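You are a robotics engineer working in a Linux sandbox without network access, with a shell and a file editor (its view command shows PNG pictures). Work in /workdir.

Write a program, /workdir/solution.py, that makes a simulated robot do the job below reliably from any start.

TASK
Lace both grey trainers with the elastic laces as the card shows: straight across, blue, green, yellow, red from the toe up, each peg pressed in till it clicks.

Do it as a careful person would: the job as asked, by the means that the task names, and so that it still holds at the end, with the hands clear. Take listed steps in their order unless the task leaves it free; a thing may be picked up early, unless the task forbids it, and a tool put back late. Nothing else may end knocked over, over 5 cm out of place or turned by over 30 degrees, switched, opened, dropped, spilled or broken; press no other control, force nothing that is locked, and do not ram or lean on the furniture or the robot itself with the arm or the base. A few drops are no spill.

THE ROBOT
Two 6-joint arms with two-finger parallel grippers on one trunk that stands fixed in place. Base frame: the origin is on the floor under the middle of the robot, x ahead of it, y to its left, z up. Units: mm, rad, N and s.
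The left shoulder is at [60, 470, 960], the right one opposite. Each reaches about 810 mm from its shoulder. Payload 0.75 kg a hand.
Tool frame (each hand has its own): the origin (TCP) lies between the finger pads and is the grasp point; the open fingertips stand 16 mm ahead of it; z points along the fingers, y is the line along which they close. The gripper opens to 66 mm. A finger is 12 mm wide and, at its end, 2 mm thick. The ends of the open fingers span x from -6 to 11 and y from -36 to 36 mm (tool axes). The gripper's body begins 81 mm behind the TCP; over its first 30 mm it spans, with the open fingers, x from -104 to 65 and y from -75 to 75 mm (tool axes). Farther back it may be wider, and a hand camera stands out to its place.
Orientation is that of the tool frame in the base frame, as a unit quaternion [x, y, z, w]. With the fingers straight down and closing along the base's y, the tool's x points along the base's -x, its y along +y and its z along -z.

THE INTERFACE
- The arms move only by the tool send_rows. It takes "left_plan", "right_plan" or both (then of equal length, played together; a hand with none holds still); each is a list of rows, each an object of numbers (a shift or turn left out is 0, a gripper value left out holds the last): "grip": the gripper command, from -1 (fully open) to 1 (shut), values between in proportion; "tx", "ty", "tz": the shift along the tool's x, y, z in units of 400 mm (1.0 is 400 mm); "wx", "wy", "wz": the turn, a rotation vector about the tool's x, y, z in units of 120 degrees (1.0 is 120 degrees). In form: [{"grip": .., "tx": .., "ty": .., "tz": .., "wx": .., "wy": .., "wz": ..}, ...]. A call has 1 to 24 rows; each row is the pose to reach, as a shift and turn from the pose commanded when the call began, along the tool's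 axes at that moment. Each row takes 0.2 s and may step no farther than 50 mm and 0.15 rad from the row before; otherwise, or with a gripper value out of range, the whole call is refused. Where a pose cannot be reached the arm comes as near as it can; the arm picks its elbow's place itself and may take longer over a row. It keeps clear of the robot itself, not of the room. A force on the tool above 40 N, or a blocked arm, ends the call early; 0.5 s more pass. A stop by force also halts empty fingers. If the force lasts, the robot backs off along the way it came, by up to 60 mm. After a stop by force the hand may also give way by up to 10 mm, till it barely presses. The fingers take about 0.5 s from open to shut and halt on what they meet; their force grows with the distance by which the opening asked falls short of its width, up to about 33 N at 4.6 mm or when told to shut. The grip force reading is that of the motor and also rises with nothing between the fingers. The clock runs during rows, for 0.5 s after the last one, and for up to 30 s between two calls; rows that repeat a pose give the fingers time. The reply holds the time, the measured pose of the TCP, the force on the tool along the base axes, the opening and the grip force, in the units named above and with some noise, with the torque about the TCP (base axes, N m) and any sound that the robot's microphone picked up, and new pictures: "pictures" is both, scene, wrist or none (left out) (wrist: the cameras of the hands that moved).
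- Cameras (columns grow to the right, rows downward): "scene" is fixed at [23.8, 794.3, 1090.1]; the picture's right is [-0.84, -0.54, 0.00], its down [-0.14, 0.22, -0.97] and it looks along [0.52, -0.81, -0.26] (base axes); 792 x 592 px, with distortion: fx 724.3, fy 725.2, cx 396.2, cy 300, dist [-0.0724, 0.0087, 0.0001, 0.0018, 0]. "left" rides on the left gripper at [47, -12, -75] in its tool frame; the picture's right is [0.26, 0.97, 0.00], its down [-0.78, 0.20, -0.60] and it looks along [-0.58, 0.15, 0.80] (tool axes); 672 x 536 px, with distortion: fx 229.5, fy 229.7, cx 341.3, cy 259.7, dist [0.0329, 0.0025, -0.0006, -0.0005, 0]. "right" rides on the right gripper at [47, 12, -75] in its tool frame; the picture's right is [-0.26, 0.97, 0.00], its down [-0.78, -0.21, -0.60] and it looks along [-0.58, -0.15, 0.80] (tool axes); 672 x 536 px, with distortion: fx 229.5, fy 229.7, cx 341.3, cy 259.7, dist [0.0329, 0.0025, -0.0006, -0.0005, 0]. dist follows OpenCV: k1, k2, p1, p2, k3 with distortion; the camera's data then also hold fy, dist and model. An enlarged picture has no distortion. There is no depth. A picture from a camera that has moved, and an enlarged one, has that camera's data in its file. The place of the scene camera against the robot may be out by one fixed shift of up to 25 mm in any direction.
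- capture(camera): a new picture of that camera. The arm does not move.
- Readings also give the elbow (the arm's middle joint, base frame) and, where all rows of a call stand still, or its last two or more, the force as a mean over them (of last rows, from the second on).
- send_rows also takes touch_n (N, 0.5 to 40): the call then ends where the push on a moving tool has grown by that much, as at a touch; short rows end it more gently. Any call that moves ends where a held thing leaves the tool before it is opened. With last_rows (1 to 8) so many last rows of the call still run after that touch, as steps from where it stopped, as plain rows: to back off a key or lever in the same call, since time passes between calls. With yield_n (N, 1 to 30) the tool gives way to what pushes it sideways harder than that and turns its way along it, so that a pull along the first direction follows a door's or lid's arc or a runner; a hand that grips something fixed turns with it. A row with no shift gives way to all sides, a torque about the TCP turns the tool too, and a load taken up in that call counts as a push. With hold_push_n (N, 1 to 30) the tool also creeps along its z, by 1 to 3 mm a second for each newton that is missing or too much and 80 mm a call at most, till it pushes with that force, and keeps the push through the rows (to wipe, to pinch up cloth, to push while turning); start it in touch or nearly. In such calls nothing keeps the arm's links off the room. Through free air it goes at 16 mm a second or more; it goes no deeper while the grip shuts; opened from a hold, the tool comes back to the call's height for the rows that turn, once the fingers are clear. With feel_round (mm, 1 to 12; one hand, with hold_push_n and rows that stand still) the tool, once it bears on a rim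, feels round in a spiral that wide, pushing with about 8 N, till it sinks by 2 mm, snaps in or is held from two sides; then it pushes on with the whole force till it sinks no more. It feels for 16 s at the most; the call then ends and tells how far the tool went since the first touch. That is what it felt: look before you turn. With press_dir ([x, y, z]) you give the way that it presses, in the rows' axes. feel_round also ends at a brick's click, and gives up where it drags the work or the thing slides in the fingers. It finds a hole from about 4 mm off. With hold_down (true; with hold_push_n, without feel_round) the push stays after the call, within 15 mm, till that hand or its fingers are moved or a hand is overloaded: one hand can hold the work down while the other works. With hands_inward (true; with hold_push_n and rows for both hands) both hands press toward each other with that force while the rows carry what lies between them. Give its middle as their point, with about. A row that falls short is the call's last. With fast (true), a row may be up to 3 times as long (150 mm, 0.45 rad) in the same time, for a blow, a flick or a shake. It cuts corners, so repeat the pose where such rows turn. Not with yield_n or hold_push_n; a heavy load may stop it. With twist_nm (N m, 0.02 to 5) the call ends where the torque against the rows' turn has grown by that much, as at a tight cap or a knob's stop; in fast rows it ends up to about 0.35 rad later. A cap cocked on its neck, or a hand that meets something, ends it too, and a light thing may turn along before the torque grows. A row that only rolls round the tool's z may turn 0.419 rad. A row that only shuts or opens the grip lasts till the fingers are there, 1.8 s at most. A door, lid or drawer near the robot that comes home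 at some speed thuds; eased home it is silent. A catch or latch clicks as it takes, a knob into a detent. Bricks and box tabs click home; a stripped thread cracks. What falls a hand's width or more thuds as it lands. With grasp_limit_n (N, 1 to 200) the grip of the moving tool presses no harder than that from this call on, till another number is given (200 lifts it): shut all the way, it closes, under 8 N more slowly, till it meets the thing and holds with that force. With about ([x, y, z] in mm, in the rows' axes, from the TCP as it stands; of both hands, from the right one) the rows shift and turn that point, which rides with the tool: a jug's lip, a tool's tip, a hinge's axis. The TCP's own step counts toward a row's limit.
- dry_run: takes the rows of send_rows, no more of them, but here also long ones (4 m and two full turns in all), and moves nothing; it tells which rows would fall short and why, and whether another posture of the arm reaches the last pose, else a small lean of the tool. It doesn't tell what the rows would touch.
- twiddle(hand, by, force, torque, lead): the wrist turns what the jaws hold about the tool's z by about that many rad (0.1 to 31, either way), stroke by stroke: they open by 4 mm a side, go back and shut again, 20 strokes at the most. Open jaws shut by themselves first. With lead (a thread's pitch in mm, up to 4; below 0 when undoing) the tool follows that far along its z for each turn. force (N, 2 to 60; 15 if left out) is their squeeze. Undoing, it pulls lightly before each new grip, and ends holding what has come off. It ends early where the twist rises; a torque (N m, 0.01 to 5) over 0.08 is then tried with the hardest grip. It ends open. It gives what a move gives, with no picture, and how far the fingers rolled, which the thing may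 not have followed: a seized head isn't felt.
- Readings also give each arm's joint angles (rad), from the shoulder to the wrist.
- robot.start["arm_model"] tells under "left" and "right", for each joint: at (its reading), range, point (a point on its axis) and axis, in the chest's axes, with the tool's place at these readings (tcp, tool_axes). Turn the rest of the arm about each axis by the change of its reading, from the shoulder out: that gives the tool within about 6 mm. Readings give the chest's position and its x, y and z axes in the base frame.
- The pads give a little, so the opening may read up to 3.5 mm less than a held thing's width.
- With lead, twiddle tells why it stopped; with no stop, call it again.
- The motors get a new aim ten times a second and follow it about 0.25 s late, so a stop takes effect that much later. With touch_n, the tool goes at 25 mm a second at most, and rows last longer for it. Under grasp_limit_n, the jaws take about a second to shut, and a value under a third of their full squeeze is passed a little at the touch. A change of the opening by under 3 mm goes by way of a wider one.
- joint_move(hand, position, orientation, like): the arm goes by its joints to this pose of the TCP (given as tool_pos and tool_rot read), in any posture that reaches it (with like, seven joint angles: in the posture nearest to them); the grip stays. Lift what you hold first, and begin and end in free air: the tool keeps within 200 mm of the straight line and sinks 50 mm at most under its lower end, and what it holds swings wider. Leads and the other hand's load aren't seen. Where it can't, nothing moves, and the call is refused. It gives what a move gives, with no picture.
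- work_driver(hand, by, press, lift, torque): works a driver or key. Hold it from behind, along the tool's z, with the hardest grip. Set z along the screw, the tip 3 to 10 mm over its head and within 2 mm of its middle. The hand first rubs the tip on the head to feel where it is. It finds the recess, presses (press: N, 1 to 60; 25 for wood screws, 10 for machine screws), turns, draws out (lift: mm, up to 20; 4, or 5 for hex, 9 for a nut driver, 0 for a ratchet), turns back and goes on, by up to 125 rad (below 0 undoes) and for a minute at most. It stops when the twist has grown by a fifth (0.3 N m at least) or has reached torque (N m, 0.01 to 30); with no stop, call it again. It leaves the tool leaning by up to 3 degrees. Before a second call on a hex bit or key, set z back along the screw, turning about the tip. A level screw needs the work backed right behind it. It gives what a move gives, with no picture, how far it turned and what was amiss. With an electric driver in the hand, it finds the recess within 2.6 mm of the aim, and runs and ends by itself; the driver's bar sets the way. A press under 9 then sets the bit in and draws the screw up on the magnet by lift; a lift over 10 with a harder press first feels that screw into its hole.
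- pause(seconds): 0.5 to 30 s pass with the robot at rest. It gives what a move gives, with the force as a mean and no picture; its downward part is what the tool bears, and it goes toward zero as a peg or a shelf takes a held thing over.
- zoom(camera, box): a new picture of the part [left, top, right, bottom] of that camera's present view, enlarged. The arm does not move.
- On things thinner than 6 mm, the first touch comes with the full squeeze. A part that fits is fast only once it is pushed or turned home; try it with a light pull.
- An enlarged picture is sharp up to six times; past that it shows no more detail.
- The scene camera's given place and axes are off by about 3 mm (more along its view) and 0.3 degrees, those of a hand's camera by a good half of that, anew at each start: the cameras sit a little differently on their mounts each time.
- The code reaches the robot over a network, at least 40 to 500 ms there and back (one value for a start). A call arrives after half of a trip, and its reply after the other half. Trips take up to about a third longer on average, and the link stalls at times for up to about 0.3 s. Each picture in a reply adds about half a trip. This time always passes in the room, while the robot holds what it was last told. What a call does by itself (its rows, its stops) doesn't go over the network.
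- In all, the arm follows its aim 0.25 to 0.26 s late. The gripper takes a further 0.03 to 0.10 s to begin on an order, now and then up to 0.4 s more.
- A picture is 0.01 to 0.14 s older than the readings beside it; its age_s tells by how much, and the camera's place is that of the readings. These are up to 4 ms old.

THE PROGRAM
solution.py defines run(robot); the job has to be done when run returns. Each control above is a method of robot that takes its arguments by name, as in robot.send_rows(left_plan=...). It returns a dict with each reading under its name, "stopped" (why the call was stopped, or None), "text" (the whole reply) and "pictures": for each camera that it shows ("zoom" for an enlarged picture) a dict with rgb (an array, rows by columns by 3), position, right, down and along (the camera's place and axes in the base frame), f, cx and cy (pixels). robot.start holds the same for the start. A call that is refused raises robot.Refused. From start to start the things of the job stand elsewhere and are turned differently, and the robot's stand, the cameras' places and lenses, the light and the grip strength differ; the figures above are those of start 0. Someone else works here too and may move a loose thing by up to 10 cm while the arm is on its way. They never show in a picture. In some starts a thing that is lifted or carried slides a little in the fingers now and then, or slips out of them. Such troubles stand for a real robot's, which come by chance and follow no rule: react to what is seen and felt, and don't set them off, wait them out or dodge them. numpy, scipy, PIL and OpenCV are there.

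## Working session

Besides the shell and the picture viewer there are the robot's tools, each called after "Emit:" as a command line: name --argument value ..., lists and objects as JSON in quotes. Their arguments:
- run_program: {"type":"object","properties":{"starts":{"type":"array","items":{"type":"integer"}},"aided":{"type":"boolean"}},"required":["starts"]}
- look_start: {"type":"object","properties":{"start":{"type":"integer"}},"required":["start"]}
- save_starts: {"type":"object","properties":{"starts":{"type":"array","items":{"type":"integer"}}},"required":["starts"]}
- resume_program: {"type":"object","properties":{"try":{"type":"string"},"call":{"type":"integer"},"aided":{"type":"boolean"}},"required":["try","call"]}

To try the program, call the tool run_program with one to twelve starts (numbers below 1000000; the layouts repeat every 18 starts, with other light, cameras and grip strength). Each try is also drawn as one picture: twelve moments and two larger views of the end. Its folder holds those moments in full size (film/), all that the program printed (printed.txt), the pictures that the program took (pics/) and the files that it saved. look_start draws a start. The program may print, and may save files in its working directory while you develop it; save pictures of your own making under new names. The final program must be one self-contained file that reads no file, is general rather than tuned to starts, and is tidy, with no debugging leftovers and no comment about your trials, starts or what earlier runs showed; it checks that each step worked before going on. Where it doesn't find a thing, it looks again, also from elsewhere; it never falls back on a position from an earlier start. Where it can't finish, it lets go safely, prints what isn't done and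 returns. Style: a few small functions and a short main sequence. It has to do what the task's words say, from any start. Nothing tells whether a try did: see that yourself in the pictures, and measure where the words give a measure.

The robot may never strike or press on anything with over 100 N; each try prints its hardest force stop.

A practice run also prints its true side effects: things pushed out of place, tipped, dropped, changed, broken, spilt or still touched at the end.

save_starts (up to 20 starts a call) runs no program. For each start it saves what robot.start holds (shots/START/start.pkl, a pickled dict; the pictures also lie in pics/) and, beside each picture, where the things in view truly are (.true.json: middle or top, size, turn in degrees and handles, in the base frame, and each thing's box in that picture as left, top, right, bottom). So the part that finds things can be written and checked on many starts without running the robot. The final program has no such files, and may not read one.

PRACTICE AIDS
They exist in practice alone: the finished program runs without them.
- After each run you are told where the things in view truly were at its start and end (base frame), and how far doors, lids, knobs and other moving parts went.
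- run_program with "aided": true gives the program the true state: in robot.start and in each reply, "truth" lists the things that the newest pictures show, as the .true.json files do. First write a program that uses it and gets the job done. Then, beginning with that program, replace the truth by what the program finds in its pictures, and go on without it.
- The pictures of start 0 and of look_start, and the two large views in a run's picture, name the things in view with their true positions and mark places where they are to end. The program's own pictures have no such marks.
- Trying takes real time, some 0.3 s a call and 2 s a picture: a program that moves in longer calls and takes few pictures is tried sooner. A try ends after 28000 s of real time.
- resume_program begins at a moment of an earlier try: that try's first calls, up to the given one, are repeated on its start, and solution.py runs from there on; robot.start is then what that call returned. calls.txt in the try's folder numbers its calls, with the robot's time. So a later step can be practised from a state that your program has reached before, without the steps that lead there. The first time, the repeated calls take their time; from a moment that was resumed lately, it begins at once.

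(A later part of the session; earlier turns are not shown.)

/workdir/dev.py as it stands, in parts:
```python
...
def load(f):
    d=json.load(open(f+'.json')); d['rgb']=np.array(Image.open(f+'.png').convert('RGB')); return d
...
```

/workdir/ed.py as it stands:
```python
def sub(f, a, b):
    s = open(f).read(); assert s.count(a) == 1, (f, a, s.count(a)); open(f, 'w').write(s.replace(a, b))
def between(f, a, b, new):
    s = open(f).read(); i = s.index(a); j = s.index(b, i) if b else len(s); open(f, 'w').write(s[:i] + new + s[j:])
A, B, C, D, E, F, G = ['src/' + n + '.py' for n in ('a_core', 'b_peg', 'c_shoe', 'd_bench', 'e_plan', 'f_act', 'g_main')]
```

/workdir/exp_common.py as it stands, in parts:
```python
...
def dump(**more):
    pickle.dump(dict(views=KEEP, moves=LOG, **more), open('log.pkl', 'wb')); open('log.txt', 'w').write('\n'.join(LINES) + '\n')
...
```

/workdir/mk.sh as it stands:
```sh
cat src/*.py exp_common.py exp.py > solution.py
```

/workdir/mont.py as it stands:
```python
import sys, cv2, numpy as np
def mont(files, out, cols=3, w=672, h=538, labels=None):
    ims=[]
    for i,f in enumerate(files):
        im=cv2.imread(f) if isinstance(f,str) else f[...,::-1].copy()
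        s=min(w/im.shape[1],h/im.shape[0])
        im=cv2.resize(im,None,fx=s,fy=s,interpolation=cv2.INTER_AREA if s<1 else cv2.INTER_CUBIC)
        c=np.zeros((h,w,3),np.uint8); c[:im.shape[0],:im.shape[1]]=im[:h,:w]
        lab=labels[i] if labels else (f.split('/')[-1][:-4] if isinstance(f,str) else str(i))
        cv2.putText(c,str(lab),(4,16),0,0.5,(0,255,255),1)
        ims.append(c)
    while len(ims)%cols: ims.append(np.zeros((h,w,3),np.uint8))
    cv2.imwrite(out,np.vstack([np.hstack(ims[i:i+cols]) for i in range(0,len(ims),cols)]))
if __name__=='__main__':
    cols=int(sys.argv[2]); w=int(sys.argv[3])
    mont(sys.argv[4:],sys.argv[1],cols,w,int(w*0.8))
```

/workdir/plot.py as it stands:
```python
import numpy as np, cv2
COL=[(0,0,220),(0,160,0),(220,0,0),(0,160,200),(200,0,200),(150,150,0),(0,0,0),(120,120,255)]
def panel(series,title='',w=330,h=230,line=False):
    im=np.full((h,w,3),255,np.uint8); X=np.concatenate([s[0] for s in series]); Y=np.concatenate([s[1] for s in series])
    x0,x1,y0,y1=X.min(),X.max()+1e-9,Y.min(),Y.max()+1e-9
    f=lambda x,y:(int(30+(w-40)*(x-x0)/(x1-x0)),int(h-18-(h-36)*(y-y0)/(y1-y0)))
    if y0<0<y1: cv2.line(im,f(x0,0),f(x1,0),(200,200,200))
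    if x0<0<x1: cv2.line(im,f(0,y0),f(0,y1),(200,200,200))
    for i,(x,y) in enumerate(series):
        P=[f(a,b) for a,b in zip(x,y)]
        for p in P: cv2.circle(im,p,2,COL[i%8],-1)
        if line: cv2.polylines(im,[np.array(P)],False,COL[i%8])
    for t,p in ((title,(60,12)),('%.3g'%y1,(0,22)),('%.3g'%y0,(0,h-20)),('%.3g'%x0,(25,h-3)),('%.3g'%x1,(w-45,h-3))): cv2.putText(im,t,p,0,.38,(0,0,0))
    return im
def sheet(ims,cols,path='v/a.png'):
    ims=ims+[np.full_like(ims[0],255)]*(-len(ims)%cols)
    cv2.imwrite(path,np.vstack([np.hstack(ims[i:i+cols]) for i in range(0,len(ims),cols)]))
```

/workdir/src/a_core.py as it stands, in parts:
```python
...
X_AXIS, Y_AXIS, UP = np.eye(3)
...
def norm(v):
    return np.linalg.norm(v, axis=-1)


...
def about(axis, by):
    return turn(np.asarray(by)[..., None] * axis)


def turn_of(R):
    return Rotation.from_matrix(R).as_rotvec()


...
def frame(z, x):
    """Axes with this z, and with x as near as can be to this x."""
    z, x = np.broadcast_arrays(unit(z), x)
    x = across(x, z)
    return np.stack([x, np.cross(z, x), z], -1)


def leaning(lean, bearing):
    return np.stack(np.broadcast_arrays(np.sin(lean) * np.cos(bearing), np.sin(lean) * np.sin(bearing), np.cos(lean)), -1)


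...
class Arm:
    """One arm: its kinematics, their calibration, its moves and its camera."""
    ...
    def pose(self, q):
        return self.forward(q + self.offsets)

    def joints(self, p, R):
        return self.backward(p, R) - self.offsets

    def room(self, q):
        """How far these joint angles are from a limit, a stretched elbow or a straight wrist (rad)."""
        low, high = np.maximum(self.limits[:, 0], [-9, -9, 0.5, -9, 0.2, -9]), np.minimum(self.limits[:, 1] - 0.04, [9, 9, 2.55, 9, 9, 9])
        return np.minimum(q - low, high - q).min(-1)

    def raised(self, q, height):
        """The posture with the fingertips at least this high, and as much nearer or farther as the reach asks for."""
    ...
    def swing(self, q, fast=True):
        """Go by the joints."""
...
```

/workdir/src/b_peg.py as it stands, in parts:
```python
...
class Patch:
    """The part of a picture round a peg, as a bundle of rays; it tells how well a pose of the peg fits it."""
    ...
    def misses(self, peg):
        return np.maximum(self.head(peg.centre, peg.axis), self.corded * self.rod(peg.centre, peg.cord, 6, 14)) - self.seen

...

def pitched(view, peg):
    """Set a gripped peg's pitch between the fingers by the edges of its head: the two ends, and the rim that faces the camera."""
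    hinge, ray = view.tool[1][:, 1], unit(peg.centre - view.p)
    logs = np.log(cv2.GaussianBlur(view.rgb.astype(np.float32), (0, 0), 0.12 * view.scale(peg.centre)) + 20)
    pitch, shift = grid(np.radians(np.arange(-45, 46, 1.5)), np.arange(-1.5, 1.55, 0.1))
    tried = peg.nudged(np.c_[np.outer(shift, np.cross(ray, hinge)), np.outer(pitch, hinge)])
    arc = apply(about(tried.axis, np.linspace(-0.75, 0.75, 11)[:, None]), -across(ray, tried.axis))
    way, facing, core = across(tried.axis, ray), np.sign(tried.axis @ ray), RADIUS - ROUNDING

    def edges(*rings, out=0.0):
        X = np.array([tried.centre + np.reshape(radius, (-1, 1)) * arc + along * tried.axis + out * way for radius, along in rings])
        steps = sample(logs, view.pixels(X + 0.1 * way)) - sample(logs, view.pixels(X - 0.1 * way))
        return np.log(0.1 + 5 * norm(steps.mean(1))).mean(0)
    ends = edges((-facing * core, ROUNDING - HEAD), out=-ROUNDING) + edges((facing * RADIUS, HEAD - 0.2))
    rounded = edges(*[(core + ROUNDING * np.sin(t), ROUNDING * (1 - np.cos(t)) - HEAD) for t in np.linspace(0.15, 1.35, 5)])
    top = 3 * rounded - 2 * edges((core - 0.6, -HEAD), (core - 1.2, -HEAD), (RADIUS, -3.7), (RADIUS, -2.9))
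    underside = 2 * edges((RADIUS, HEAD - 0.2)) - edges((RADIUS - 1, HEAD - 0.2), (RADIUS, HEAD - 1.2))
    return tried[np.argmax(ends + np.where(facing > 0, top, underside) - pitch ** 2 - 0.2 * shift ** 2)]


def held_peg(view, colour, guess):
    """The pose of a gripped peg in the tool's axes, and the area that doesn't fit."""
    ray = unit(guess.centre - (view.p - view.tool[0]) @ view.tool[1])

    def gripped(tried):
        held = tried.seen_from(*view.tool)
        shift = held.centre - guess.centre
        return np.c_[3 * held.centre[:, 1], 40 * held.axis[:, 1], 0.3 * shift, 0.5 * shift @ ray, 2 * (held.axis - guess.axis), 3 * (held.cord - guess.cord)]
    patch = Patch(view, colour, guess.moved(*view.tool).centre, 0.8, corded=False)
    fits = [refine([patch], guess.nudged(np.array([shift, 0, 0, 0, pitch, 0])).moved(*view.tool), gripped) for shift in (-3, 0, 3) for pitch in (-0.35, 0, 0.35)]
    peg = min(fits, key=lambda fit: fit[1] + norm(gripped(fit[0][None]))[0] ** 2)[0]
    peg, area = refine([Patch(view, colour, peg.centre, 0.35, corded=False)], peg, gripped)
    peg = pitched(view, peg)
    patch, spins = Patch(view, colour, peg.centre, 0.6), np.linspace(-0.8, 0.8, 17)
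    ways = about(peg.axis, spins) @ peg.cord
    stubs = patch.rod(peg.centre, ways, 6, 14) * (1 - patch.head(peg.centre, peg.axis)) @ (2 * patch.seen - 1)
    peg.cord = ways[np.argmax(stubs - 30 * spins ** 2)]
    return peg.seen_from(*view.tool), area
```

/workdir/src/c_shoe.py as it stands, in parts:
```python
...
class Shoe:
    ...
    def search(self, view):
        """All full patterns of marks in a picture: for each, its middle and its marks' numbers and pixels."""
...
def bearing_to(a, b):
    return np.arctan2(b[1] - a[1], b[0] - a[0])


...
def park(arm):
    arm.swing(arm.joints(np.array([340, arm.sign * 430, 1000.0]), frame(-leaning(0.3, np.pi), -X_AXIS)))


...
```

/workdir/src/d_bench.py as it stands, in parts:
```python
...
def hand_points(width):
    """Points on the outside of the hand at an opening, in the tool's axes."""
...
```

```bash
cd /workdir && python - <<'E'
from ed import *
sub(B,"def pitched(view, peg):","def pitched(view, colour, peg):")
sub(B,"    return tried[np.argmax(ends + np.where(facing > 0, top, underside) - pitch ** 2 - 0.2 * shift ** 2)]",
"""    outline = 0.64 * (Patch(view, colour, peg.centre, 0.8, corded=False).misses(tried) ** 2).sum(1)
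    if TERMS is not None: TERMS.append((tried, ends, facing, top, underside, outline, pitch, shift))  #tmp
    return tried[np.argmax(ends + np.where(facing > 0, top, underside) - 0.2 * outline - pitch ** 2 - 0.2 * shift ** 2)]""")
sub(B,"peg = pitched(view, peg)","peg = pitched(view, colour, peg)")
E
cat > t36.py <<'E'
from t31 import *
import multiprocessing as mp
T=[s for s in S if s['true'] is not None and not (s['n']=='0' and s['i']==48)]; tr=np.array([s['true'] for s in T])
def job(a):
    import dev
    dev.RADIUS,dev.ROUNDING=a; dev.TERMS=[]
    for s in T: held_peg(s['v'],s['colour'],s['h'])
    out=[]
    for wo in (0,.1,.2,.4,.8):
        e=[];sc=[]
        for s,(tried,ends,facing,top,under,outline,pitch,shift) in zip(T,dev.TERMS):
            base=ends+np.where(facing>0,top,under); i=np.argmax(base-wo*outline-pitch**2-.2*shift**2); ax=tried.axis[i]@s['v'].tool[1]
            e.append(np.degrees(np.arctan2(-ax[0],ax[2]))-s['true']); sc.append(base[i])
        e=np.array(e); m=(tr>35)&(tr<95); out.append('%.1f: %+.1f sd %.1f max %.0f oth %.1f sc %.2f'%(wo,np.median(e[m]),e[m].std(),np.abs(e[m]).max(),np.abs(e[~m]).mean(),np.mean(sc)))
    return a,out
if __name__=='__main__':
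    with mp.Pool(6) as p:
        for a,o in p.map(job,[(r,f) for r in (5.6,5.75) for f in (1.1,1.3,1.5)]): print(a,' | '.join(o))
E
nproc; OMP_NUM_THREADS=1 OPENBLAS_NUM_THREADS=1 timeout 560 python t36.py
```

```text
2
(5.6, 1.1) 0.0: -0.3 sd 2.1 max 7 oth 6.1 sc 4.95 | 0.1: -0.3 sd 2.1 max 7 oth 4.8 sc 4.95 | 0.2: -0.3 sd 2.0 max 6 oth 4.7 sc 4.93 | 0.4: -0.3 sd 2.0 max 6 oth 6.2 sc 4.91 | 0.8: -0.5 sd 1.9 max 6 oth 6.4 sc 4.86
(5.6, 1.3) 0.0: -1.3 sd 1.9 max 7 oth 6.3 sc 4.81 | 0.1: -1.3 sd 1.7 max 6 oth 5.0 sc 4.80 | 0.2: -1.3 sd 1.7 max 6 oth 5.2 sc 4.80 | 0.4: -1.4 sd 1.6 max 6 oth 5.0 sc 4.79 | 0.8: -1.3 sd 1.7 max 6 oth 7.0 sc 4.70
(5.6, 1.5) 0.0: -2.2 sd 1.7 max 9 oth 6.0 sc 4.47 | 0.1: -2.2 sd 1.7 max 9 oth 5.1 sc 4.47 | 0.2: -2.4 sd 1.9 max 10 oth 5.2 sc 4.45 | 0.4: -2.2 sd 2.0 max 10 oth 5.4 sc 4.44 | 0.8: -2.2 sd 2.1 max 10 oth 5.5 sc 4.37
(5.75, 1.1) 0.0: -0.5 sd 2.5 max 7 oth 6.7 sc 4.62 | 0.1: -0.5 sd 2.4 max 7 oth 5.9 sc 4.61 | 0.2: -0.4 sd 2.3 max 7 oth 5.7 sc 4.60 | 0.4: -0.3 sd 2.3 max 7 oth 5.6 sc 4.59 | 0.8: -0.4 sd 2.2 max 7 oth 8.1 sc 4.52
(5.75, 1.3) 0.0: -1.2 sd 1.5 max 6 oth 5.2 sc 4.73 | 0.1: -1.0 sd 1.6 max 6 oth 5.2 sc 4.73 | 0.2: -1.0 sd 1.5 max 5 oth 4.9 sc 4.72 | 0.4: -1.0 sd 1.4 max 5 oth 6.0 sc 4.71 | 0.8: -0.9 sd 1.4 max 5 oth 6.9 sc 4.66
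(5.75, 1.5) 0.0: -2.0 sd 1.1 max 7 oth 6.0 sc 4.74 | 0.1: -2.0 sd 1.1 max 6 oth 5.2 sc 4.73 | 0.2: -2.1 sd 1.1 max 6 oth 5.2 sc 4.73 | 0.4: -2.1 sd 1.2 max 6 oth 5.2 sc 4.72 | 0.8: -2.0 sd 1.1 max 5 oth 6.4 sc 4.67
```

```bash
cd /workdir && sed -i 's/for t in np.linspace(0.15, 1.35, 5)\])/for t in np.linspace(*BAND, 5)])/' src/b_peg.py && sed -i 's/dev.RADIUS,dev.ROUNDING=a;/dev.RADIUS,dev.ROUNDING,dev.BAND=a;/; s/\[(r,f) for r in (5.6,5.75) for f in (1.1,1.3,1.5)\]/[(5.7,f,b) for f in (1.4,1.55) for b in ((.35,1.5),(.5,1.6))]/; s/(0,.1,.2,.4,.8)/(.2,.3)/; s/Pool(6)/Pool(2)/' t36.py && OMP_NUM_THREADS=1 OPENBLAS_NUM_THREADS=1 timeout 560 python t36.py
```

```text
(5.7, 1.4, (0.35, 1.5)) 0.2: -0.7 sd 1.8 max 5 oth 5.0 sc 4.71 | 0.3: -0.7 sd 1.8 max 5 oth 5.0 sc 4.71
(5.7, 1.4, (0.5, 1.6)) 0.2: +0.5 sd 2.2 max 7 oth 5.0 sc 4.73 | 0.3: +0.2 sd 2.2 max 7 oth 5.0 sc 4.72
(5.7, 1.55, (0.35, 1.5)) 0.2: -0.9 sd 1.4 max 5 oth 5.1 sc 4.61 | 0.3: -0.8 sd 1.4 max 5 oth 5.1 sc 4.60
(5.7, 1.55, (0.5, 1.6)) 0.2: -0.1 sd 2.2 max 6 oth 5.1 sc 4.57 | 0.3: +0.0 sd 2.2 max 6 oth 5.1 sc 4.57
```

```bash
cd /workdir && grep -h -B4 -A1 "STOP" runs/022_start3/log.txt | cut -c1-330 | head -24; echo; grep -h -B3 "STOP" runs/022_start5/log.txt | cut -c1-330 | head -8; echo;  grep -h -B5 "STOP" runs/022_start1/log.txt | cut -c1-330 | head -8
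```

```text
413 #48  see yellow ['(-130 148 -72|0.3 1.0 0.0|-0.9 0.3 -0.2)', '(-189 174 -72|0.5 0.9 0.0|0.8 -0.5 -0.2)'] 0
413 #48   plan True 0.6 1000.0 roll -70 slant 85 flip 0 lean 11
413 #48   plan True 1.2 0.0 roll 80 slant 55 flip 0 lean 38
413 #48  take 5 True roll 80 slant 55 flip 0 lean 38
419 #48 STOP [] [ 1.1  0.4  2.3 -0.6  1.   2.4]
419 #48  FAILED the arm was stopped
429 #50  see yellow ['(-130 149 -72|0.3 1.0 0.0|-1.0 0.3 -0.1)', '(-189 174 -72|0.5 0.9 0.0|0.8 -0.5 -0.2)'] 0
429 #50   plan True 0.9 1000.0 roll -80 slant 55 flip 0 lean 37
429 #50   plan True 1.1 2.0 roll 80 slant 55 flip 1 lean 36
429 #50  take 5 True roll 80 slant 55 flip 1 lean 36
437 #50 STOP [] [ 1.2  0.2  2.3 -0.6  1.  -0.5]
437 #50  FAILED the arm was stopped
--
449 #52   plan True 4.8 11.4 roll -90 slant 45 flip 0 lean 43
449 #52   plan True 3.5 0.0 roll 80 slant 55 flip 0 lean 31
449 #52  take 5 True roll 80 slant 55 flip 0 lean 31
455 #53   track [-0.2  0.3  0.1] 9
457 #53 STOP [] [ 1.1  0.3  2.4 -0.6  0.8  2.5]
457 #53  FAILED the arm was stopped
--
467 #55   plan True 0.9 1000.0 roll -80 slant 75 flip 0 lean 17
467 #55   plan False 2.2 1.5 roll 90 slant 95 flip 1 lean 9
467 #55   plan False 0.9 2.5 roll -80 slant 85 flip 0 lean 7
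467 #55  take 5 True roll 80 slant 55 flip 1 lean 37

256 #41   plan True 2.5 0.0 roll 80 slant 55 flip 0 lean 34
256 #41  take 5 True roll 80 slant 55 flip 0 lean 34
263 #42   track [-0.  -0.  -0.1] 8
264 #42 STOP [] [ 0.9  0.3  2.4 -0.5  0.9  2.8]
--
276 #44   plan True 1.9 2.5 roll 80 slant 65 flip 1 lean 25
276 #44  take 5 True roll 80 slant 65 flip 1 lean 25
282 #45   track [ 0.  -0.5 -0.2] 11

288 #41   plan True 0.6 1000.0 roll -70 slant 75 flip 0 lean 16
288 #41   plan True 1.1 0.1 roll 80 slant 55 flip 0 lean 33
288 #41  take 3 True roll 80 slant 55 flip 0 lean 33
294 #42   track [-0.4 -0.5  0.9] 10
300 #42   at [ 0.6 -0.7 -0.5] 2 width 10.6
304 #42 STOP ['stopped in row 8 (left hand): the held thing left the tool; the commanded pose is now the measured one'] [ 0.4  0.7  1.1  0.4  1.8 -2.2]
```

```bash
cd /workdir && python - <<'E'
from ed import *
sub(B,"np.linspace(*BAND, 5)","np.linspace(0.3, 1.5, 5)")
sub(B,"    if TERMS is not None: TERMS.append((tried, ends, facing, top, underside, outline, pitch, shift))  #tmp\n","")
sub(B,"    outline = 0.64 * (Patch","    outline = 0.16 * (Patch")
sub(B,"- 0.2 * outline","- outline")
E
ls runs/022_start3 runs/022_start3/film; grep -n -E "\b(41[6-9]|420)\.[0-9]" runs/022_start3/calls.txt | cut -c1-400; head -c 600 runs/022_start3/calls.txt; python - <<'E'
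import pickle
s=pickle.load(open('/workdir/shots/3/start.pkl','rb')); print(s['arm_model']['left']['range']); print(s.keys()); print(s['text'][:1500])
E
```

```text
runs/022_start3:
calls.txt
film
film.png
log.pkl
log.txt
pics
printed.txt
solution.py

runs/022_start3/film:
00_0s.png
01_32s.png
02_68s.png
03_107s.png
04_151s.png
05_215s.png
06_300s.png
07_419s.png
08_577s.png
09_674s.png
10_788s.png
11_899s.png
285:285 418.6 s send_rows
286:286 420.3 s send_rows
1 1.1 s send_rows
2 2.3 s send_rows
3 3.3 s joint_move
4 5.0 s send_rows
5 5.9 s joint_move
6 8.4 s send_rows
7 10.9 s send_rows
8 11.1 s zoom
9 13.8 s send_rows
10 16.0 s send_rows
11 16.1 s zoom
12 18.2 s send_rows
13 18.4 s zoom
14 21.3 s send_rows
15 21.5 s zoom
16 24.2 s send_rows
17 24.5 s zoom
18 26.2 s send_rows
19 26.4 s zoom
20 29.1 s send_rows
21 29.3 s zoom
22 32.4 s send_rows
23 32.6 s zoom
24 35.1 s send_rows
25 35.4 s zoom
26 37.3 s send_rows
27 37.5 s zoom
28 43.3 s send_rows
29 43.5 s zoom
30 44.9 s send_rows
31 46.4 s send_rows
32 49.1 s send_rows
33 49.3 s zoom
34 50.6 s sen[[-3.05433, 3.05433], [-1.81514, 1.22173], [0.0, 0.0], [0.03491, 3.10669], [-3.05433, 3.05433], [-1.8326, 2.19911], [-3.05433, 3.05433]]
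dict_keys(['stopped', 'text', 'time_s', 'left_tool_pos', 'left_tool_rot', 'left_contact_force', 'left_wrist_torque', 'left_grip_width', 'left_grip_force', 'left_joint angles', 'left_elbow', 'right_tool_pos', 'right_tool_rot', 'right_contact_force', 'right_wrist_torque', 'right_grip_width', 'right_grip_force', 'right_joint angles', 'right_elbow', 'chest position', 'chest axes', 'pictures', 'arm_model'])
time_s: 0.0
left_tool_pos: [371.1, 321.6, 1067.7]
left_tool_rot: [0.001, 1.0, 0.004, -0.006]
left_contact_force: [0.0, 0.6, -0.4]
left_wrist_torque: [0.01, 0.03, 0.01]
left_grip_width: 66.1
left_grip_force: 0.0
left_joint angles: [0.447, -0.04, 0.0, 1.593, -0.002, 1.604, 0.443]
left_elbow: [99.1, 449.5, 1260.9]
right_tool_pos: [342.2, -82.9, 970.8]
right_tool_rot: [-0.002, 1.0, -0.007, -0.005]
right_contact_force: [0.1, -0.2, -1.0]
right_wrist_torque: [0.04, -0.04, 0.01]
right_grip_width: 66.1
right_grip_force: 0.1
right_joint angles: [0.941, 0.452, 0.0, 1.229, 0.002, 1.478, 0.935]
right_elbow: [168.3, -323.1, 1203.1]
chest position: [-0.1, 0.2, 960.1]
chest axes: [[1.0, 0.0, 0.0], [0.0, 1.0, 0.0], [0.0, 0.0, 1.0]]
```

View /workdir/runs/022_start3/film/07_419s.png

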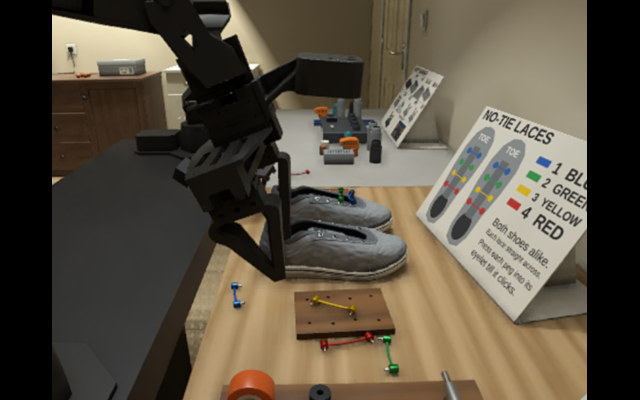

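```bash
cd /workdir && cp exp.py exp22.py && cat > exp.py <<'E'
def run(robot):
    arms = [Arm(robot, s) for s in ('left', 'right')]
    for A in arms: park(A)
    A = arms[0]
    def text(r): return [l[:260] for l in r['text'].split('\n') if not l.split(':')[0] in r or l.startswith('stopped')], r['stopped']
    for q in ([1.1, .25, 2.3, -.6, 1., 2.4], [1.1, .3, 2.42, -.6, .8, 2.5], [0.9, .3, 2.45, -.5, .9, 2.8], [1.2, .2, 2.35, -.6, 1., -.5], [0.5, .2, 2.45, -.4, .9, 0]):
        q = np.array(q); print(q, A.pose(q)[0])
        try:
            A.swing(A.raised(q, 900), False); A.swing(A.raised(q, 775), False)
        except Failed as e: print('FAILED', A.q, A.p, text(A.reply))
        p, R = A.pose(A.raised(q, 750)); 
        r = robot.dry_run(left_plan=[dict(zip(('tx', 'ty', 'tz'), map(float, (p - A.p) @ A.R / 400)))]); print(r['text'][:400])
E
sh mk.sh
```

```text
(no output)
```

Emit:
run_program --starts '[3]'

```text
start 3: the program ran to its end; ended at 40 s after 25 calls; force stops 0; side effects: none; picture: runs/023_start3/film.png
truly, at the start (base frame, mm): blue elastic lace middle [569.0, 336.0, 744.0]; blue lace peg middle [594.0, 323.0, 746.0], turned 149.0 degrees; blue lace peg middle [553.0, 358.0, 746.0], turned -49.0 degrees; blue elastic lace middle [233.0, -134.0, 745.0]; blue lace peg middle [233.0, -106.0, 746.0], turned -84.0 degrees; blue lace peg middle [244.0, -160.0, 746.0], turned 108.0 degrees; green elastic lace middle [437.0, 338.0, 759.0]; green lace peg middle [461.0, 357.0, 758.0], turned -146.0 degrees; green lace peg middle [408.0, 328.0, 758.0], turned 21.0 degrees; green elastic lace middle [474.0, -283.0, 744.0]; green lace peg middle [472.0, -252.0, 746.0], turned -99.0 degrees; green lace peg middle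 [471.0, -313.0, 746.0], turned 95.0 degrees; yellow elastic lace middle [272.0, 305.0, 744.0]; yellow lace peg middle [246.0, 325.0, 746.0], turned -35.0 degrees; yellow lace peg middle [302.0, 296.0, 746.0], turned 160.0 degrees; yellow elastic lace middle [399.0, -183.0, 759.0]
truly, at the end (base frame, mm): blue elastic lace middle [569.0, 336.0, 744.0]; blue lace peg middle [594.0, 323.0, 746.0], turned 149.0 degrees; blue lace peg middle [553.0, 358.0, 746.0], turned -49.0 degrees; blue elastic lace middle [233.0, -134.0, 745.0]; blue lace peg middle [233.0, -106.0, 746.0], turned -84.0 degrees; blue lace peg middle [244.0, -160.0, 746.0], turned 108.0 degrees; green elastic lace middle [437.0, 338.0, 759.0]; green lace peg middle [461.0, 357.0, 758.0], turned -146.0 degrees; green lace peg middle [408.0, 328.0, 758.0], turned 21.0 degrees; green elastic lace middle [474.0, -283.0, 744.0]; green lace peg middle [472.0, -252.0, 746.0], turned -99.0 degrees; green lace peg middle [471.0, -313.0, 746.0], turned 95.0 degrees; yellow elastic lace middle [272.0, 305.0, 744.0]; yellow lace peg middle [246.0, 325.0, 746.0], turned -35.0 degrees; yellow lace peg middle [302.0, 296.0, 746.0], turned 160.0 degrees; yellow elastic lace middle [399.0, -183.0, 759.0]
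[ 1.1  0.2  2.3 -0.6  1.   2.4] [255.4 295.4 819.9]
every row is in reach
[ 1.1  0.3  2.4 -0.6  0.8  2.5] [230.7 313.  779.8]
17 #0 STOP [] [ 1.1  0.2  2.4 -0.6  0.9  2.4]
FAILED [ 1.1  0.2  2.4 -0.6  0.9  2.4] [238.7 306.4 813.7] ([], None)
left hand would fall short: row 1 (row 1: the arm would meet the robot's body; short by 34.0 mm and 0.0 rad; no clear posture reaches the last pose from here; it does with the tool turned by [-0.087, 0.471, 0.192] rad about the base axes)
[ 0.9  0.3  2.5 -0.5  0.9  2.8] [231.  375.3 784.4]
22 #0 STOP [] [ 0.9  0.2  2.4 -0.5  1.   2.7]
FAILED [ 0.9  0.2  2.4 -0.5  1.   2.7] [240.8 366.4 814. ] ([], None)
left hand would fall short: row 1 (row 1: the arm would meet the robot's body; short by 32.0 mm and 0.0 rad; no clear posture reaches the last pose from here; it does with the tool turned by [0.017, 0.227, 0.14] rad about the base axes)
[ 1.2  0.2  2.4 -0.6  1.  -0.5] [231.9 289.7 826.1]
33 #0 STOP [] [ 1.2  0.2  2.3 -0.6  1.  -0.5]
FAILED [ 1.2  0.2  2.3 -0.6  1.  -0.5] [232.9 286.9 830.3] ([], None)
left hand would fall short: row 1 (row 1: the arm would meet the robot's body; short by 4.0 mm and 0.0 rad; no clear posture reaches the last pose from here; it does with the tool turned by [0.105, 0.192, 0.14] rad about the base axes)
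[ 0.5  0.2  2.5 -0.4  0.9  0. ] [256.9 431.9 800.1]
every row is in reach
```

```bash
cd /workdir && cat > exp.py <<'E'
def run(robot):
    import re
    arms = [Arm(robot, s) for s in ('left', 'right')]
    for A in arms: park(A)
    rng = np.random.default_rng(1); out = []
    for A in arms:
        for n in range(110 if A.sign > 0 else 40):
            y, z = A.sign * rng.uniform(20, 460), rng.uniform(745, 900)
            p = np.array([380., y, z]); b = bearing_to(p, A.shoulder)
            R = frame(-leaning(rng.uniform(0, .9), b + rng.uniform(-1.3, 1.3)), -X_AXIS) @ about(UP, rng.uniform(-2.6, 2.6))
            if A.room(A.joints(p, R)) < 0: continue
            p0, R0 = A.aim
            rows = [np.r_[(X - p0) @ R0 / 400, turn_of(R0.T @ R) / np.radians(120)] for X in [p + [0, 0, 60]] + [p - [d, 0, 0] for d in range(0, 260, 12)]]
            r = robot.dry_run(**{A.side + '_plan': [dict(zip(('tx', 'ty', 'tz', 'wx', 'wy', 'wz'), map(float, row))) for row in rows]})
            out.append((A.side, p, R, r['text']))
    print(len(out), out[0][3][:700]); print([k for k in r])
    dump(out=out, shoulder=arms[0].shoulder)
E
sh mk.sh
```

```text
(no output)
```

Emit:
run_program --starts '[3,5]'

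```text
start 3: the program ran to its end; ended at 37 s after 142 calls; force stops 0; side effects: none; picture: runs/024_start3/film.png
truly, at the start (base frame, mm): blue elastic lace middle [569.0, 336.0, 744.0]; blue lace peg middle [594.0, 323.0, 746.0], turned 149.0 degrees; blue lace peg middle [553.0, 358.0, 746.0], turned -49.0 degrees; blue elastic lace middle [233.0, -134.0, 745.0]; blue lace peg middle [233.0, -106.0, 746.0], turned -84.0 degrees; blue lace peg middle [244.0, -160.0, 746.0], turned 108.0 degrees; green elastic lace middle [437.0, 338.0, 759.0]; green lace peg middle [461.0, 357.0, 758.0], turned -146.0 degrees; green lace peg middle [408.0, 328.0, 758.0], turned 21.0 degrees; green elastic lace middle [474.0, -283.0, 744.0]; green lace peg middle [472.0, -252.0, 746.0], turned -99.0 degrees; green lace peg middle [471.0, -313.0, 746.0], turned 95.0 degrees; yellow elastic lace middle [272.0, 305.0, 744.0]; yellow lace peg middle [246.0, 325.0, 746.0], turned -35.0 degrees; yellow lace peg middle [302.0, 296.0, 746.0], turned 160.0 degrees; yellow elastic lace middle [399.0, -183.0, 759.0]
truly, at the end (base frame, mm): blue elastic lace middle [569.0, 336.0, 744.0]; blue lace peg middle [594.0, 323.0, 746.0], turned 149.0 degrees; blue lace peg middle [553.0, 358.0, 746.0], turned -49.0 degrees; blue elastic lace middle [233.0, -134.0, 745.0]; blue lace peg middle [233.0, -106.0, 746.0], turned -84.0 degrees; blue lace peg middle [244.0, -160.0, 746.0], turned 108.0 degrees; green elastic lace middle [437.0, 338.0, 759.0]; green lace peg middle [461.0, 357.0, 758.0], turned -146.0 degrees; green lace peg middle [408.0, 328.0, 758.0], turned 21.0 degrees; green elastic lace middle [474.0, -283.0, 744.0]; green lace peg middle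 [472.0, -252.0, 746.0], turned -99.0 degrees; green lace peg middle [471.0, -313.0, 746.0], turned 95.0 degrees; yellow elastic lace middle [272.0, 305.0, 744.0]; yellow lace peg middle [246.0, 325.0, 746.0], turned -35.0 degrees; yellow lace peg middle [302.0, 296.0, 746.0], turned 160.0 degrees; yellow elastic lace middle [399.0, -183.0, 759.0]
136 every row is in reach
['stopped', 'text', 'right hand would fall short', 'pictures']

start 5: the program ran to its end; ended at 24 s after 142 calls; force stops 0; side effects: none; picture: runs/024_start5/film.png
truly, at the start (base frame, mm): blue elastic lace middle [375.0, 465.0, 748.0]; blue lace peg middle [380.0, 493.0, 746.0], turned -109.0 degrees; blue lace peg middle [363.0, 439.0, 746.0], turned 75.0 degrees; blue elastic lace middle [281.0, -186.0, 744.0]; blue lace peg middle [256.0, -173.0, 746.0], turned -18.0 degrees; blue lace peg middle [308.0, -194.0, 746.0], turned 152.0 degrees; green elastic lace middle [432.0, 370.0, 756.0]; green lace peg middle [410.0, 390.0, 758.0], turned -40.0 degrees; green lace peg middle [441.0, 342.0, 758.0], turned 107.0 degrees; green elastic lace middle [443.0, -60.0, 744.0]; green lace peg middle [471.0, -71.0, 746.0], turned 161.0 degrees; green lace peg middle [413.0, -60.0, 746.0], turned -1.0 degrees; yellow elastic lace middle [287.0, 381.0, 744.0]; yellow lace peg middle [255.0, 387.0, 746.0], turned -4.0 degrees; yellow lace peg middle [319.0, 382.0, 746.0], turned 173.0 degrees; yellow elastic lace middle [357.0, -102.0, 756.0]
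truly, at the end (base frame, mm): blue elastic lace middle [375.0, 465.0, 748.0]; blue lace peg middle [380.0, 493.0, 746.0], turned -109.0 degrees; blue lace peg middle [363.0, 439.0, 746.0], turned 75.0 degrees; green elastic lace middle [432.0, 370.0, 756.0]; green lace peg middle [410.0, 390.0, 758.0], turned -40.0 degrees; green lace peg middle [441.0, 342.0, 758.0], turned 107.0 degrees; green elastic lace middle [443.0, -60.0, 744.0]; green lace peg middle [471.0, -71.0, 746.0], turned 161.0 degrees; yellow elastic lace middle [287.0, 381.0, 744.0]; yellow lace peg middle [255.0, 387.0, 746.0], turned -4.0 degrees; yellow lace peg middle [319.0, 382.0, 746.0], turned 173.0 degrees; yellow elastic lace middle [357.0, -102.0, 756.0]; yellow lace peg middle [348.0, -132.0, 758.0], turned 75.0 degrees; red elastic lace middle [580.0, 435.0, 746.0]; red lace peg middle [615.0, 440.0, 746.0], turned -158.0 degrees; red lace peg middle [545.0, 428.0, 746.0], turned -1.0 degrees
136 every row is in reach
['stopped', 'text', 'right hand would fall short', 'pictures']
```

```bash
cd /workdir && cat > t37.py <<'E'
from dev import *
from plot import *
import re
ims=[]
for n in (3,5):
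    d=pickle.load(open(f'runs/024_start{n}/log.pkl','rb')); sh=d['shoulder']; print(sh); hit=[];free=[]
    for side,p,R,t in d['out']:
        m=re.search(r'row (\d+): ([^;]*); short by ([\d.]+)',t)
        if not m: free.append((p-[252,0,0],R)); continue
        k=int(m[1])
        if k<3: continue
        if 'body' in m[2]: hit.append((p-[12*(k-2)-float(m[3]),0,0],R))
        else: free.append((p-[12*(k-3),0,0],R))
    print(len(hit),len(free), set(re.findall(r'row \d+: ([^;]*);',' '.join(o[3] for o in d['out']))))
    P=hand_points(66)
    def cloud(L): 
        X=np.vstack([p+P@R.T for p,R in L]); return X
    H,F=cloud(hit),cloud(free); 
    m=(H[:,0]<300)&(H[:,2]<1000); mf=(F[:,0]<300)&(F[:,2]<1000)
    ims.append(panel([(F[mf,0][::2],F[mf,2][::2]),(H[m,0][::2],H[m,2][::2])],'x-z',700,400))
    m&=H[:,2]<850; mf&=F[:,2]<850
    ims.append(panel([(F[mf,0],abs(F[mf,1])),(H[m,0],abs(H[m,1]))],'x-y',700,400))
    pickle.dump((hit,free,sh),open(f'body{n}.pkl','wb'))
sheet(ims,2)
print([o[3][:300] for o in d['out'] if 'body' in o[3]][:2])
E
python t37.py
```

```text
[ 60. 470. 960.]
93 30 {"the arm can't take that pose from this posture", 'joint 6 at its end (1 is at the shoulder)', "the arm would meet the robot's body", 'joint 4 at its end (1 is at the shoulder)'}
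[ 60. 470. 960.]
93 30 {"the arm can't take that pose from this posture", 'joint 6 at its end (1 is at the shoulder)', "the arm would meet the robot's body", 'joint 4 at its end (1 is at the shoulder)'}
["left hand would fall short: row 15, 16, 17, 18, 19, 20, 21, 22, 23 (row 15: the arm would meet the robot's body; short by 8.0 mm and 0.0 rad; no clear posture reaches the last pose from here)", "left hand would fall short: row 13, 14, 15, 16, 17, 18, 19, 20, 21, 22, 23 (row 13: the arm would meet the robot's body; short by 11.0 mm and 0.0 rad; no clear posture reaches the last pose from here)"]
```

View /workdir/v/a.png

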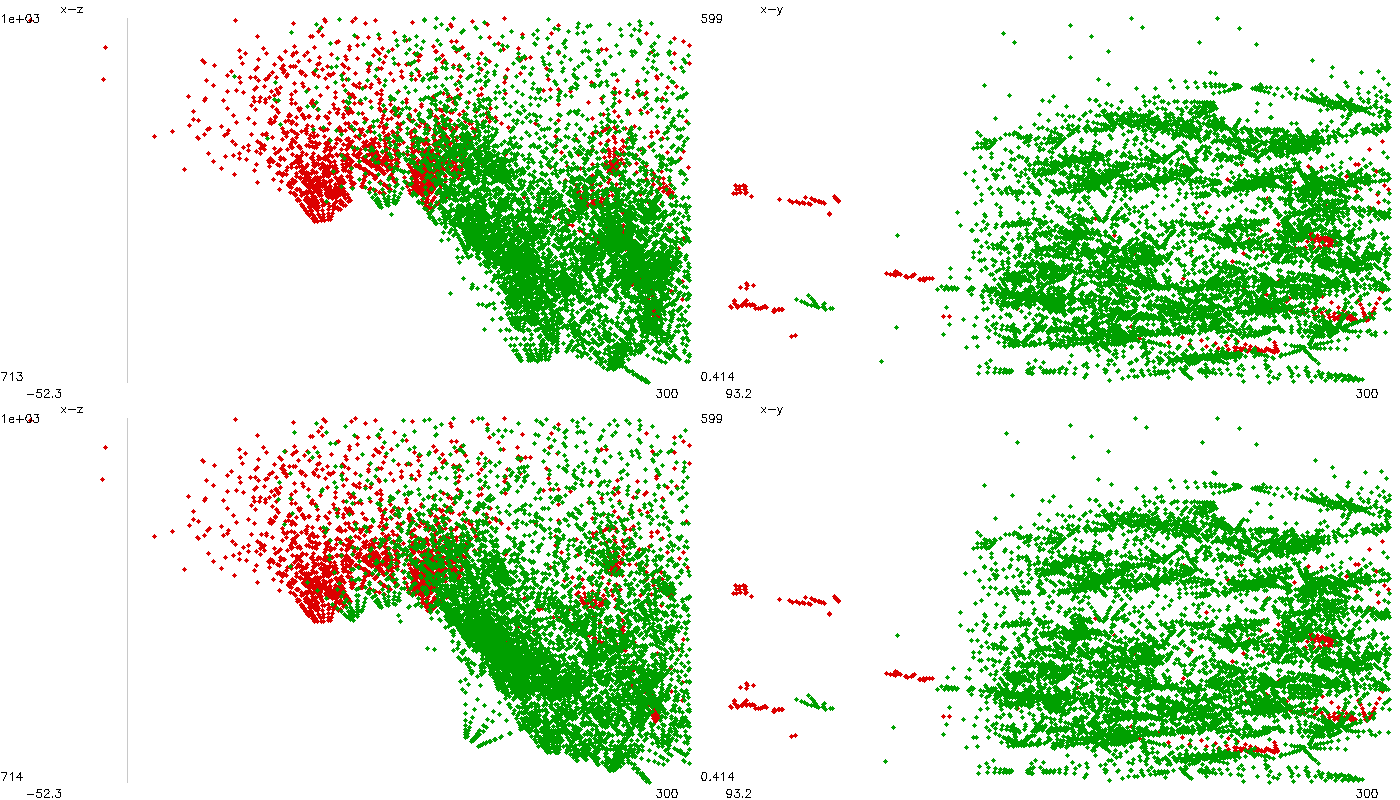

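```bash
cd /workdir && cat > t38.py <<'E'
from dev import *
s=np.array([-10,10,30,50,70,90,110,130,150,175,200])
for n in (3,5):
    hit,free,sh=pickle.load(open(f'body{n}.pkl','rb'))
    X=np.array([p-s[:,None]*R[:,2] for p,R in hit]); best=[]
    for xb in range(100,200,10):
        for zb in range(790,860,10):
            D=np.hypot(np.maximum(X[...,0]-xb,0),np.maximum(X[...,2]-zb,0)); r=np.percentile(D,2,axis=0); g=(D-r).min(1); best.append((np.percentile(g,75),xb,zb,r,g))
    b=min(best,key=lambda b:b[0]); print(b[:3],b[3].round(),np.percentile(b[4],[25,50,75,90,100]).round())
    for i in np.argsort(-b[4])[:8]: p,R=hit[i]; print(round(b[4][i]),p.round(),(-R[:,2]).round(1),R[:,0].round(1),(p-200*R[:,2]).round())
E
python t38.py
```

```text
(np.float64(17.786858459226536), 190, 840) [ 1. 11. 24. 33. 42. 47. 44. 37. 39. 46. 60.] [ 7. 12. 18. 34. 58.]
58 [225. 437. 894.] [-0.4  0.3  0.8] [-0.4  0.7 -0.5] [ 139.  506. 1061.]
57 [231. 436. 895.] [-0.2  0.7  0.6] [ 0.1  0.7 -0.7] [ 189.  586. 1020.]
56 [247. 432. 885.] [-0.6 -0.2  0.8] [-0.3  0.9 -0. ] [ 134.  392. 1045.]
50 [ 172. -368.  900.] [-0.4  0.1  0.9] [-0.8  0.4 -0.4] [  91. -350. 1082.]
44 [257. 437. 846.] [-0.2  0.5  0.9] [ 0.7 -0.6  0.4] [ 224.  532. 1018.]
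40 [ 172. -388.  890.] [-0.3 -0.3  0.9] [-0.9 -0.3 -0.3] [ 120. -446. 1074.]
39 [ 201. -267.  885.] [ 0.1 -0.7  0.7] [0.6 0.6 0.5] [ 214. -407. 1028.]
37 [325. 144. 778.] [-0.5  0.   0.8] [0.6 0.7 0.4] [216. 144. 946.]
(np.float64(17.22586974460352), 190, 840) [ 1. 12. 24. 33. 42. 47. 44. 37. 38. 46. 60.] [ 7. 12. 17. 34. 58.]
58 [225. 437. 894.] [-0.4  0.3  0.8] [-0.4  0.7 -0.5] [ 139.  506. 1061.]
57 [231. 436. 895.] [-0.2  0.7  0.6] [ 0.1  0.7 -0.7] [ 189.  586. 1020.]
55 [247. 432. 885.] [-0.6 -0.2  0.8] [-0.3  0.9 -0. ] [ 134.  392. 1045.]
49 [ 172. -368.  900.] [-0.4  0.1  0.9] [-0.8  0.4 -0.4] [  91. -350. 1082.]
43 [257. 437. 846.] [-0.2  0.5  0.9] [ 0.7 -0.6  0.4] [ 224.  532. 1018.]
39 [ 172. -388.  890.] [-0.3 -0.3  0.9] [-0.9 -0.3 -0.3] [ 120. -446. 1074.]
38 [ 201. -267.  885.] [ 0.1 -0.7  0.7] [0.6 0.6 0.5] [ 214. -407. 1028.]
37 [325. 144. 778.] [-0.5  0.   0.8] [0.6 0.7 0.4] [216. 144. 946.]
```

```bash
cd /workdir && cat > t38.py <<'E'
from dev import *
P=hand_points(66)
hit,free,sh=pickle.load(open(f'body3.pkl','rb')); h5=pickle.load(open(f'body5.pkl','rb'))[0]; hit=hit+h5
X=np.array([p+P@R.T for p,R in hit]); X[...,1]=abs(X[...,1])
for xb,zb in ((150,810),(160,820),(170,820),(170,830)):
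    g=np.hypot(np.maximum(X[...,0]-xb,0),np.maximum(X[...,2]-zb,0)).min(1); c=norm((X-sh)[...,:2]).min(1); far=c>175
    print(xb,zb,np.percentile(g[far],[0,25,50,75,90,100]).round(),far.sum())
    if zb==820 and xb==160: print([(int(a),int(b)) for a,b in zip(g,c) if a>35])
E
python t38.py
```

```text
150 810 [14. 28. 34. 36. 38. 42.] 96
160 820 [ 0. 18. 21. 23. 25. 28.] 96
[(65, 109), (64, 52), (47, 55), (41, 73), (64, 77), (62, 53), (35, 80), (49, 83), (70, 90), (59, 57), (35, 109), (49, 46), (65, 109), (64, 52), (47, 55), (41, 73), (64, 77), (62, 53), (35, 80), (49, 83), (70, 90), (59, 57), (35, 109), (49, 46)]
170 820 [ 0.  8. 13. 16. 17. 22.] 96
170 830 [ 0.  6.  8. 10. 12. 17.] 96
```

```bash
cd /workdir && grep -E "see red|LACE left yellow|survey|board" runs/022_start6/log.txt | tail -12 | cut -c1-200; ls runs/022_start6/pics | wc -l; python - <<'E'
import json,glob
for n in (6,):
    for f in glob.glob(f'/workdir/shots/{n}/pics/*scene*.true.json'):
        for t in json.load(open(f)):
            if 'lace' in t['name'] and 'red' in t['name']: print(t['name'],t.get('centre'))
E
grep -E "^[0-9]+ #(1[0-1][0-9]) " runs/022_start6/log.txt | tail -22 | cut -c1-170
```

```text
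50 #13 board 7 [-13.4 154.7 -66.5]
63 #18 survey 5 {'blue': array([-71., 279.]), 'green': array([118., 174.]), 'yellow': array([-132.,  180.])}
852 #105 LACE left yellow 1
352
819 #101   shoe [[0, 1, 3, 4, 5, 6, 7], [0, 1, 2, 3, 4, 6]] [0.2 0.6] 0.1 [0.4 0.  0.4 0.1 0.7 0.1 0.1 0.3 0.3 0.4 0.2 0.2 0.3]
819 #101  see yellow ['(1 33 8|-0.7 0.1 -0.7|-0.1 -1.0 -0.1)', '(-10 -30 8|-0.2 0.2 -1.0|0.4 0.9 0.1)'] 413
819 #101   seated 5 [0.1 0.7 0.3]
819 #101   plan True 0.0 0.0 roll -40 slant 45 flip 0 lean 33
819 #101  take 4 True roll -40 slant 45 flip 0 lean 33
824 #102   track [-0.4 -0.5  0.5] 14
829 #102   at [-0.9 -0.7  0.6] 1 width 10.7
833 #103   held [ 3.2  0.  13.3] was [ 3.9 13.8] [42. 45.  2.] 0 10.8 true [-3.  -2.  -0.3] tilt 19/19
833 #103   shoe [[2, 3]] [-0.1 -0.7] 0.2 [0.2 0.3]
833 #103   seat 4 [0. 0.]
840 #103   press 0 [[-0.4 -0.3 -11.4] 0 [0.4 -0.9 -9.0] [0.3 -0.8 -7.0] [0.2 -1.1 -5.7] [1.0 -1.6 -3.8] [1.0 -1.8 -3.0] [0.9 -1.5 -0.9]] 12.0 True
852 #105   shoe [[0, 1, 2, 3, 4, 5, 6, 7], [2, 3, 4]] [0.5 0.4] -0.4 [0.3 0.2 0.1 0.3 0.7 0.8 0.3 0.1 0.2 0.4 1.8]
852 #105  see yellow ['(-10 -30 9|-0.2 0.2 -1.0|0.4 0.9 0.1)', '(-10 29 10|-0.2 -0.2 -1.0|0.1 -1.0 0.2)'] 413
852 #105   seated 4 [ 0.7 -0.2 -1.1]
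852 #105   seated 5 [ 0.4  0.4 -0.3]
852 #105 LACE left yellow 1
887 #116  FAILED the lace was not foundTraceback (most recent call last):
  File "<stdin>", line 5, in <module>
TypeError: string indices must be integers, not 'str'
```

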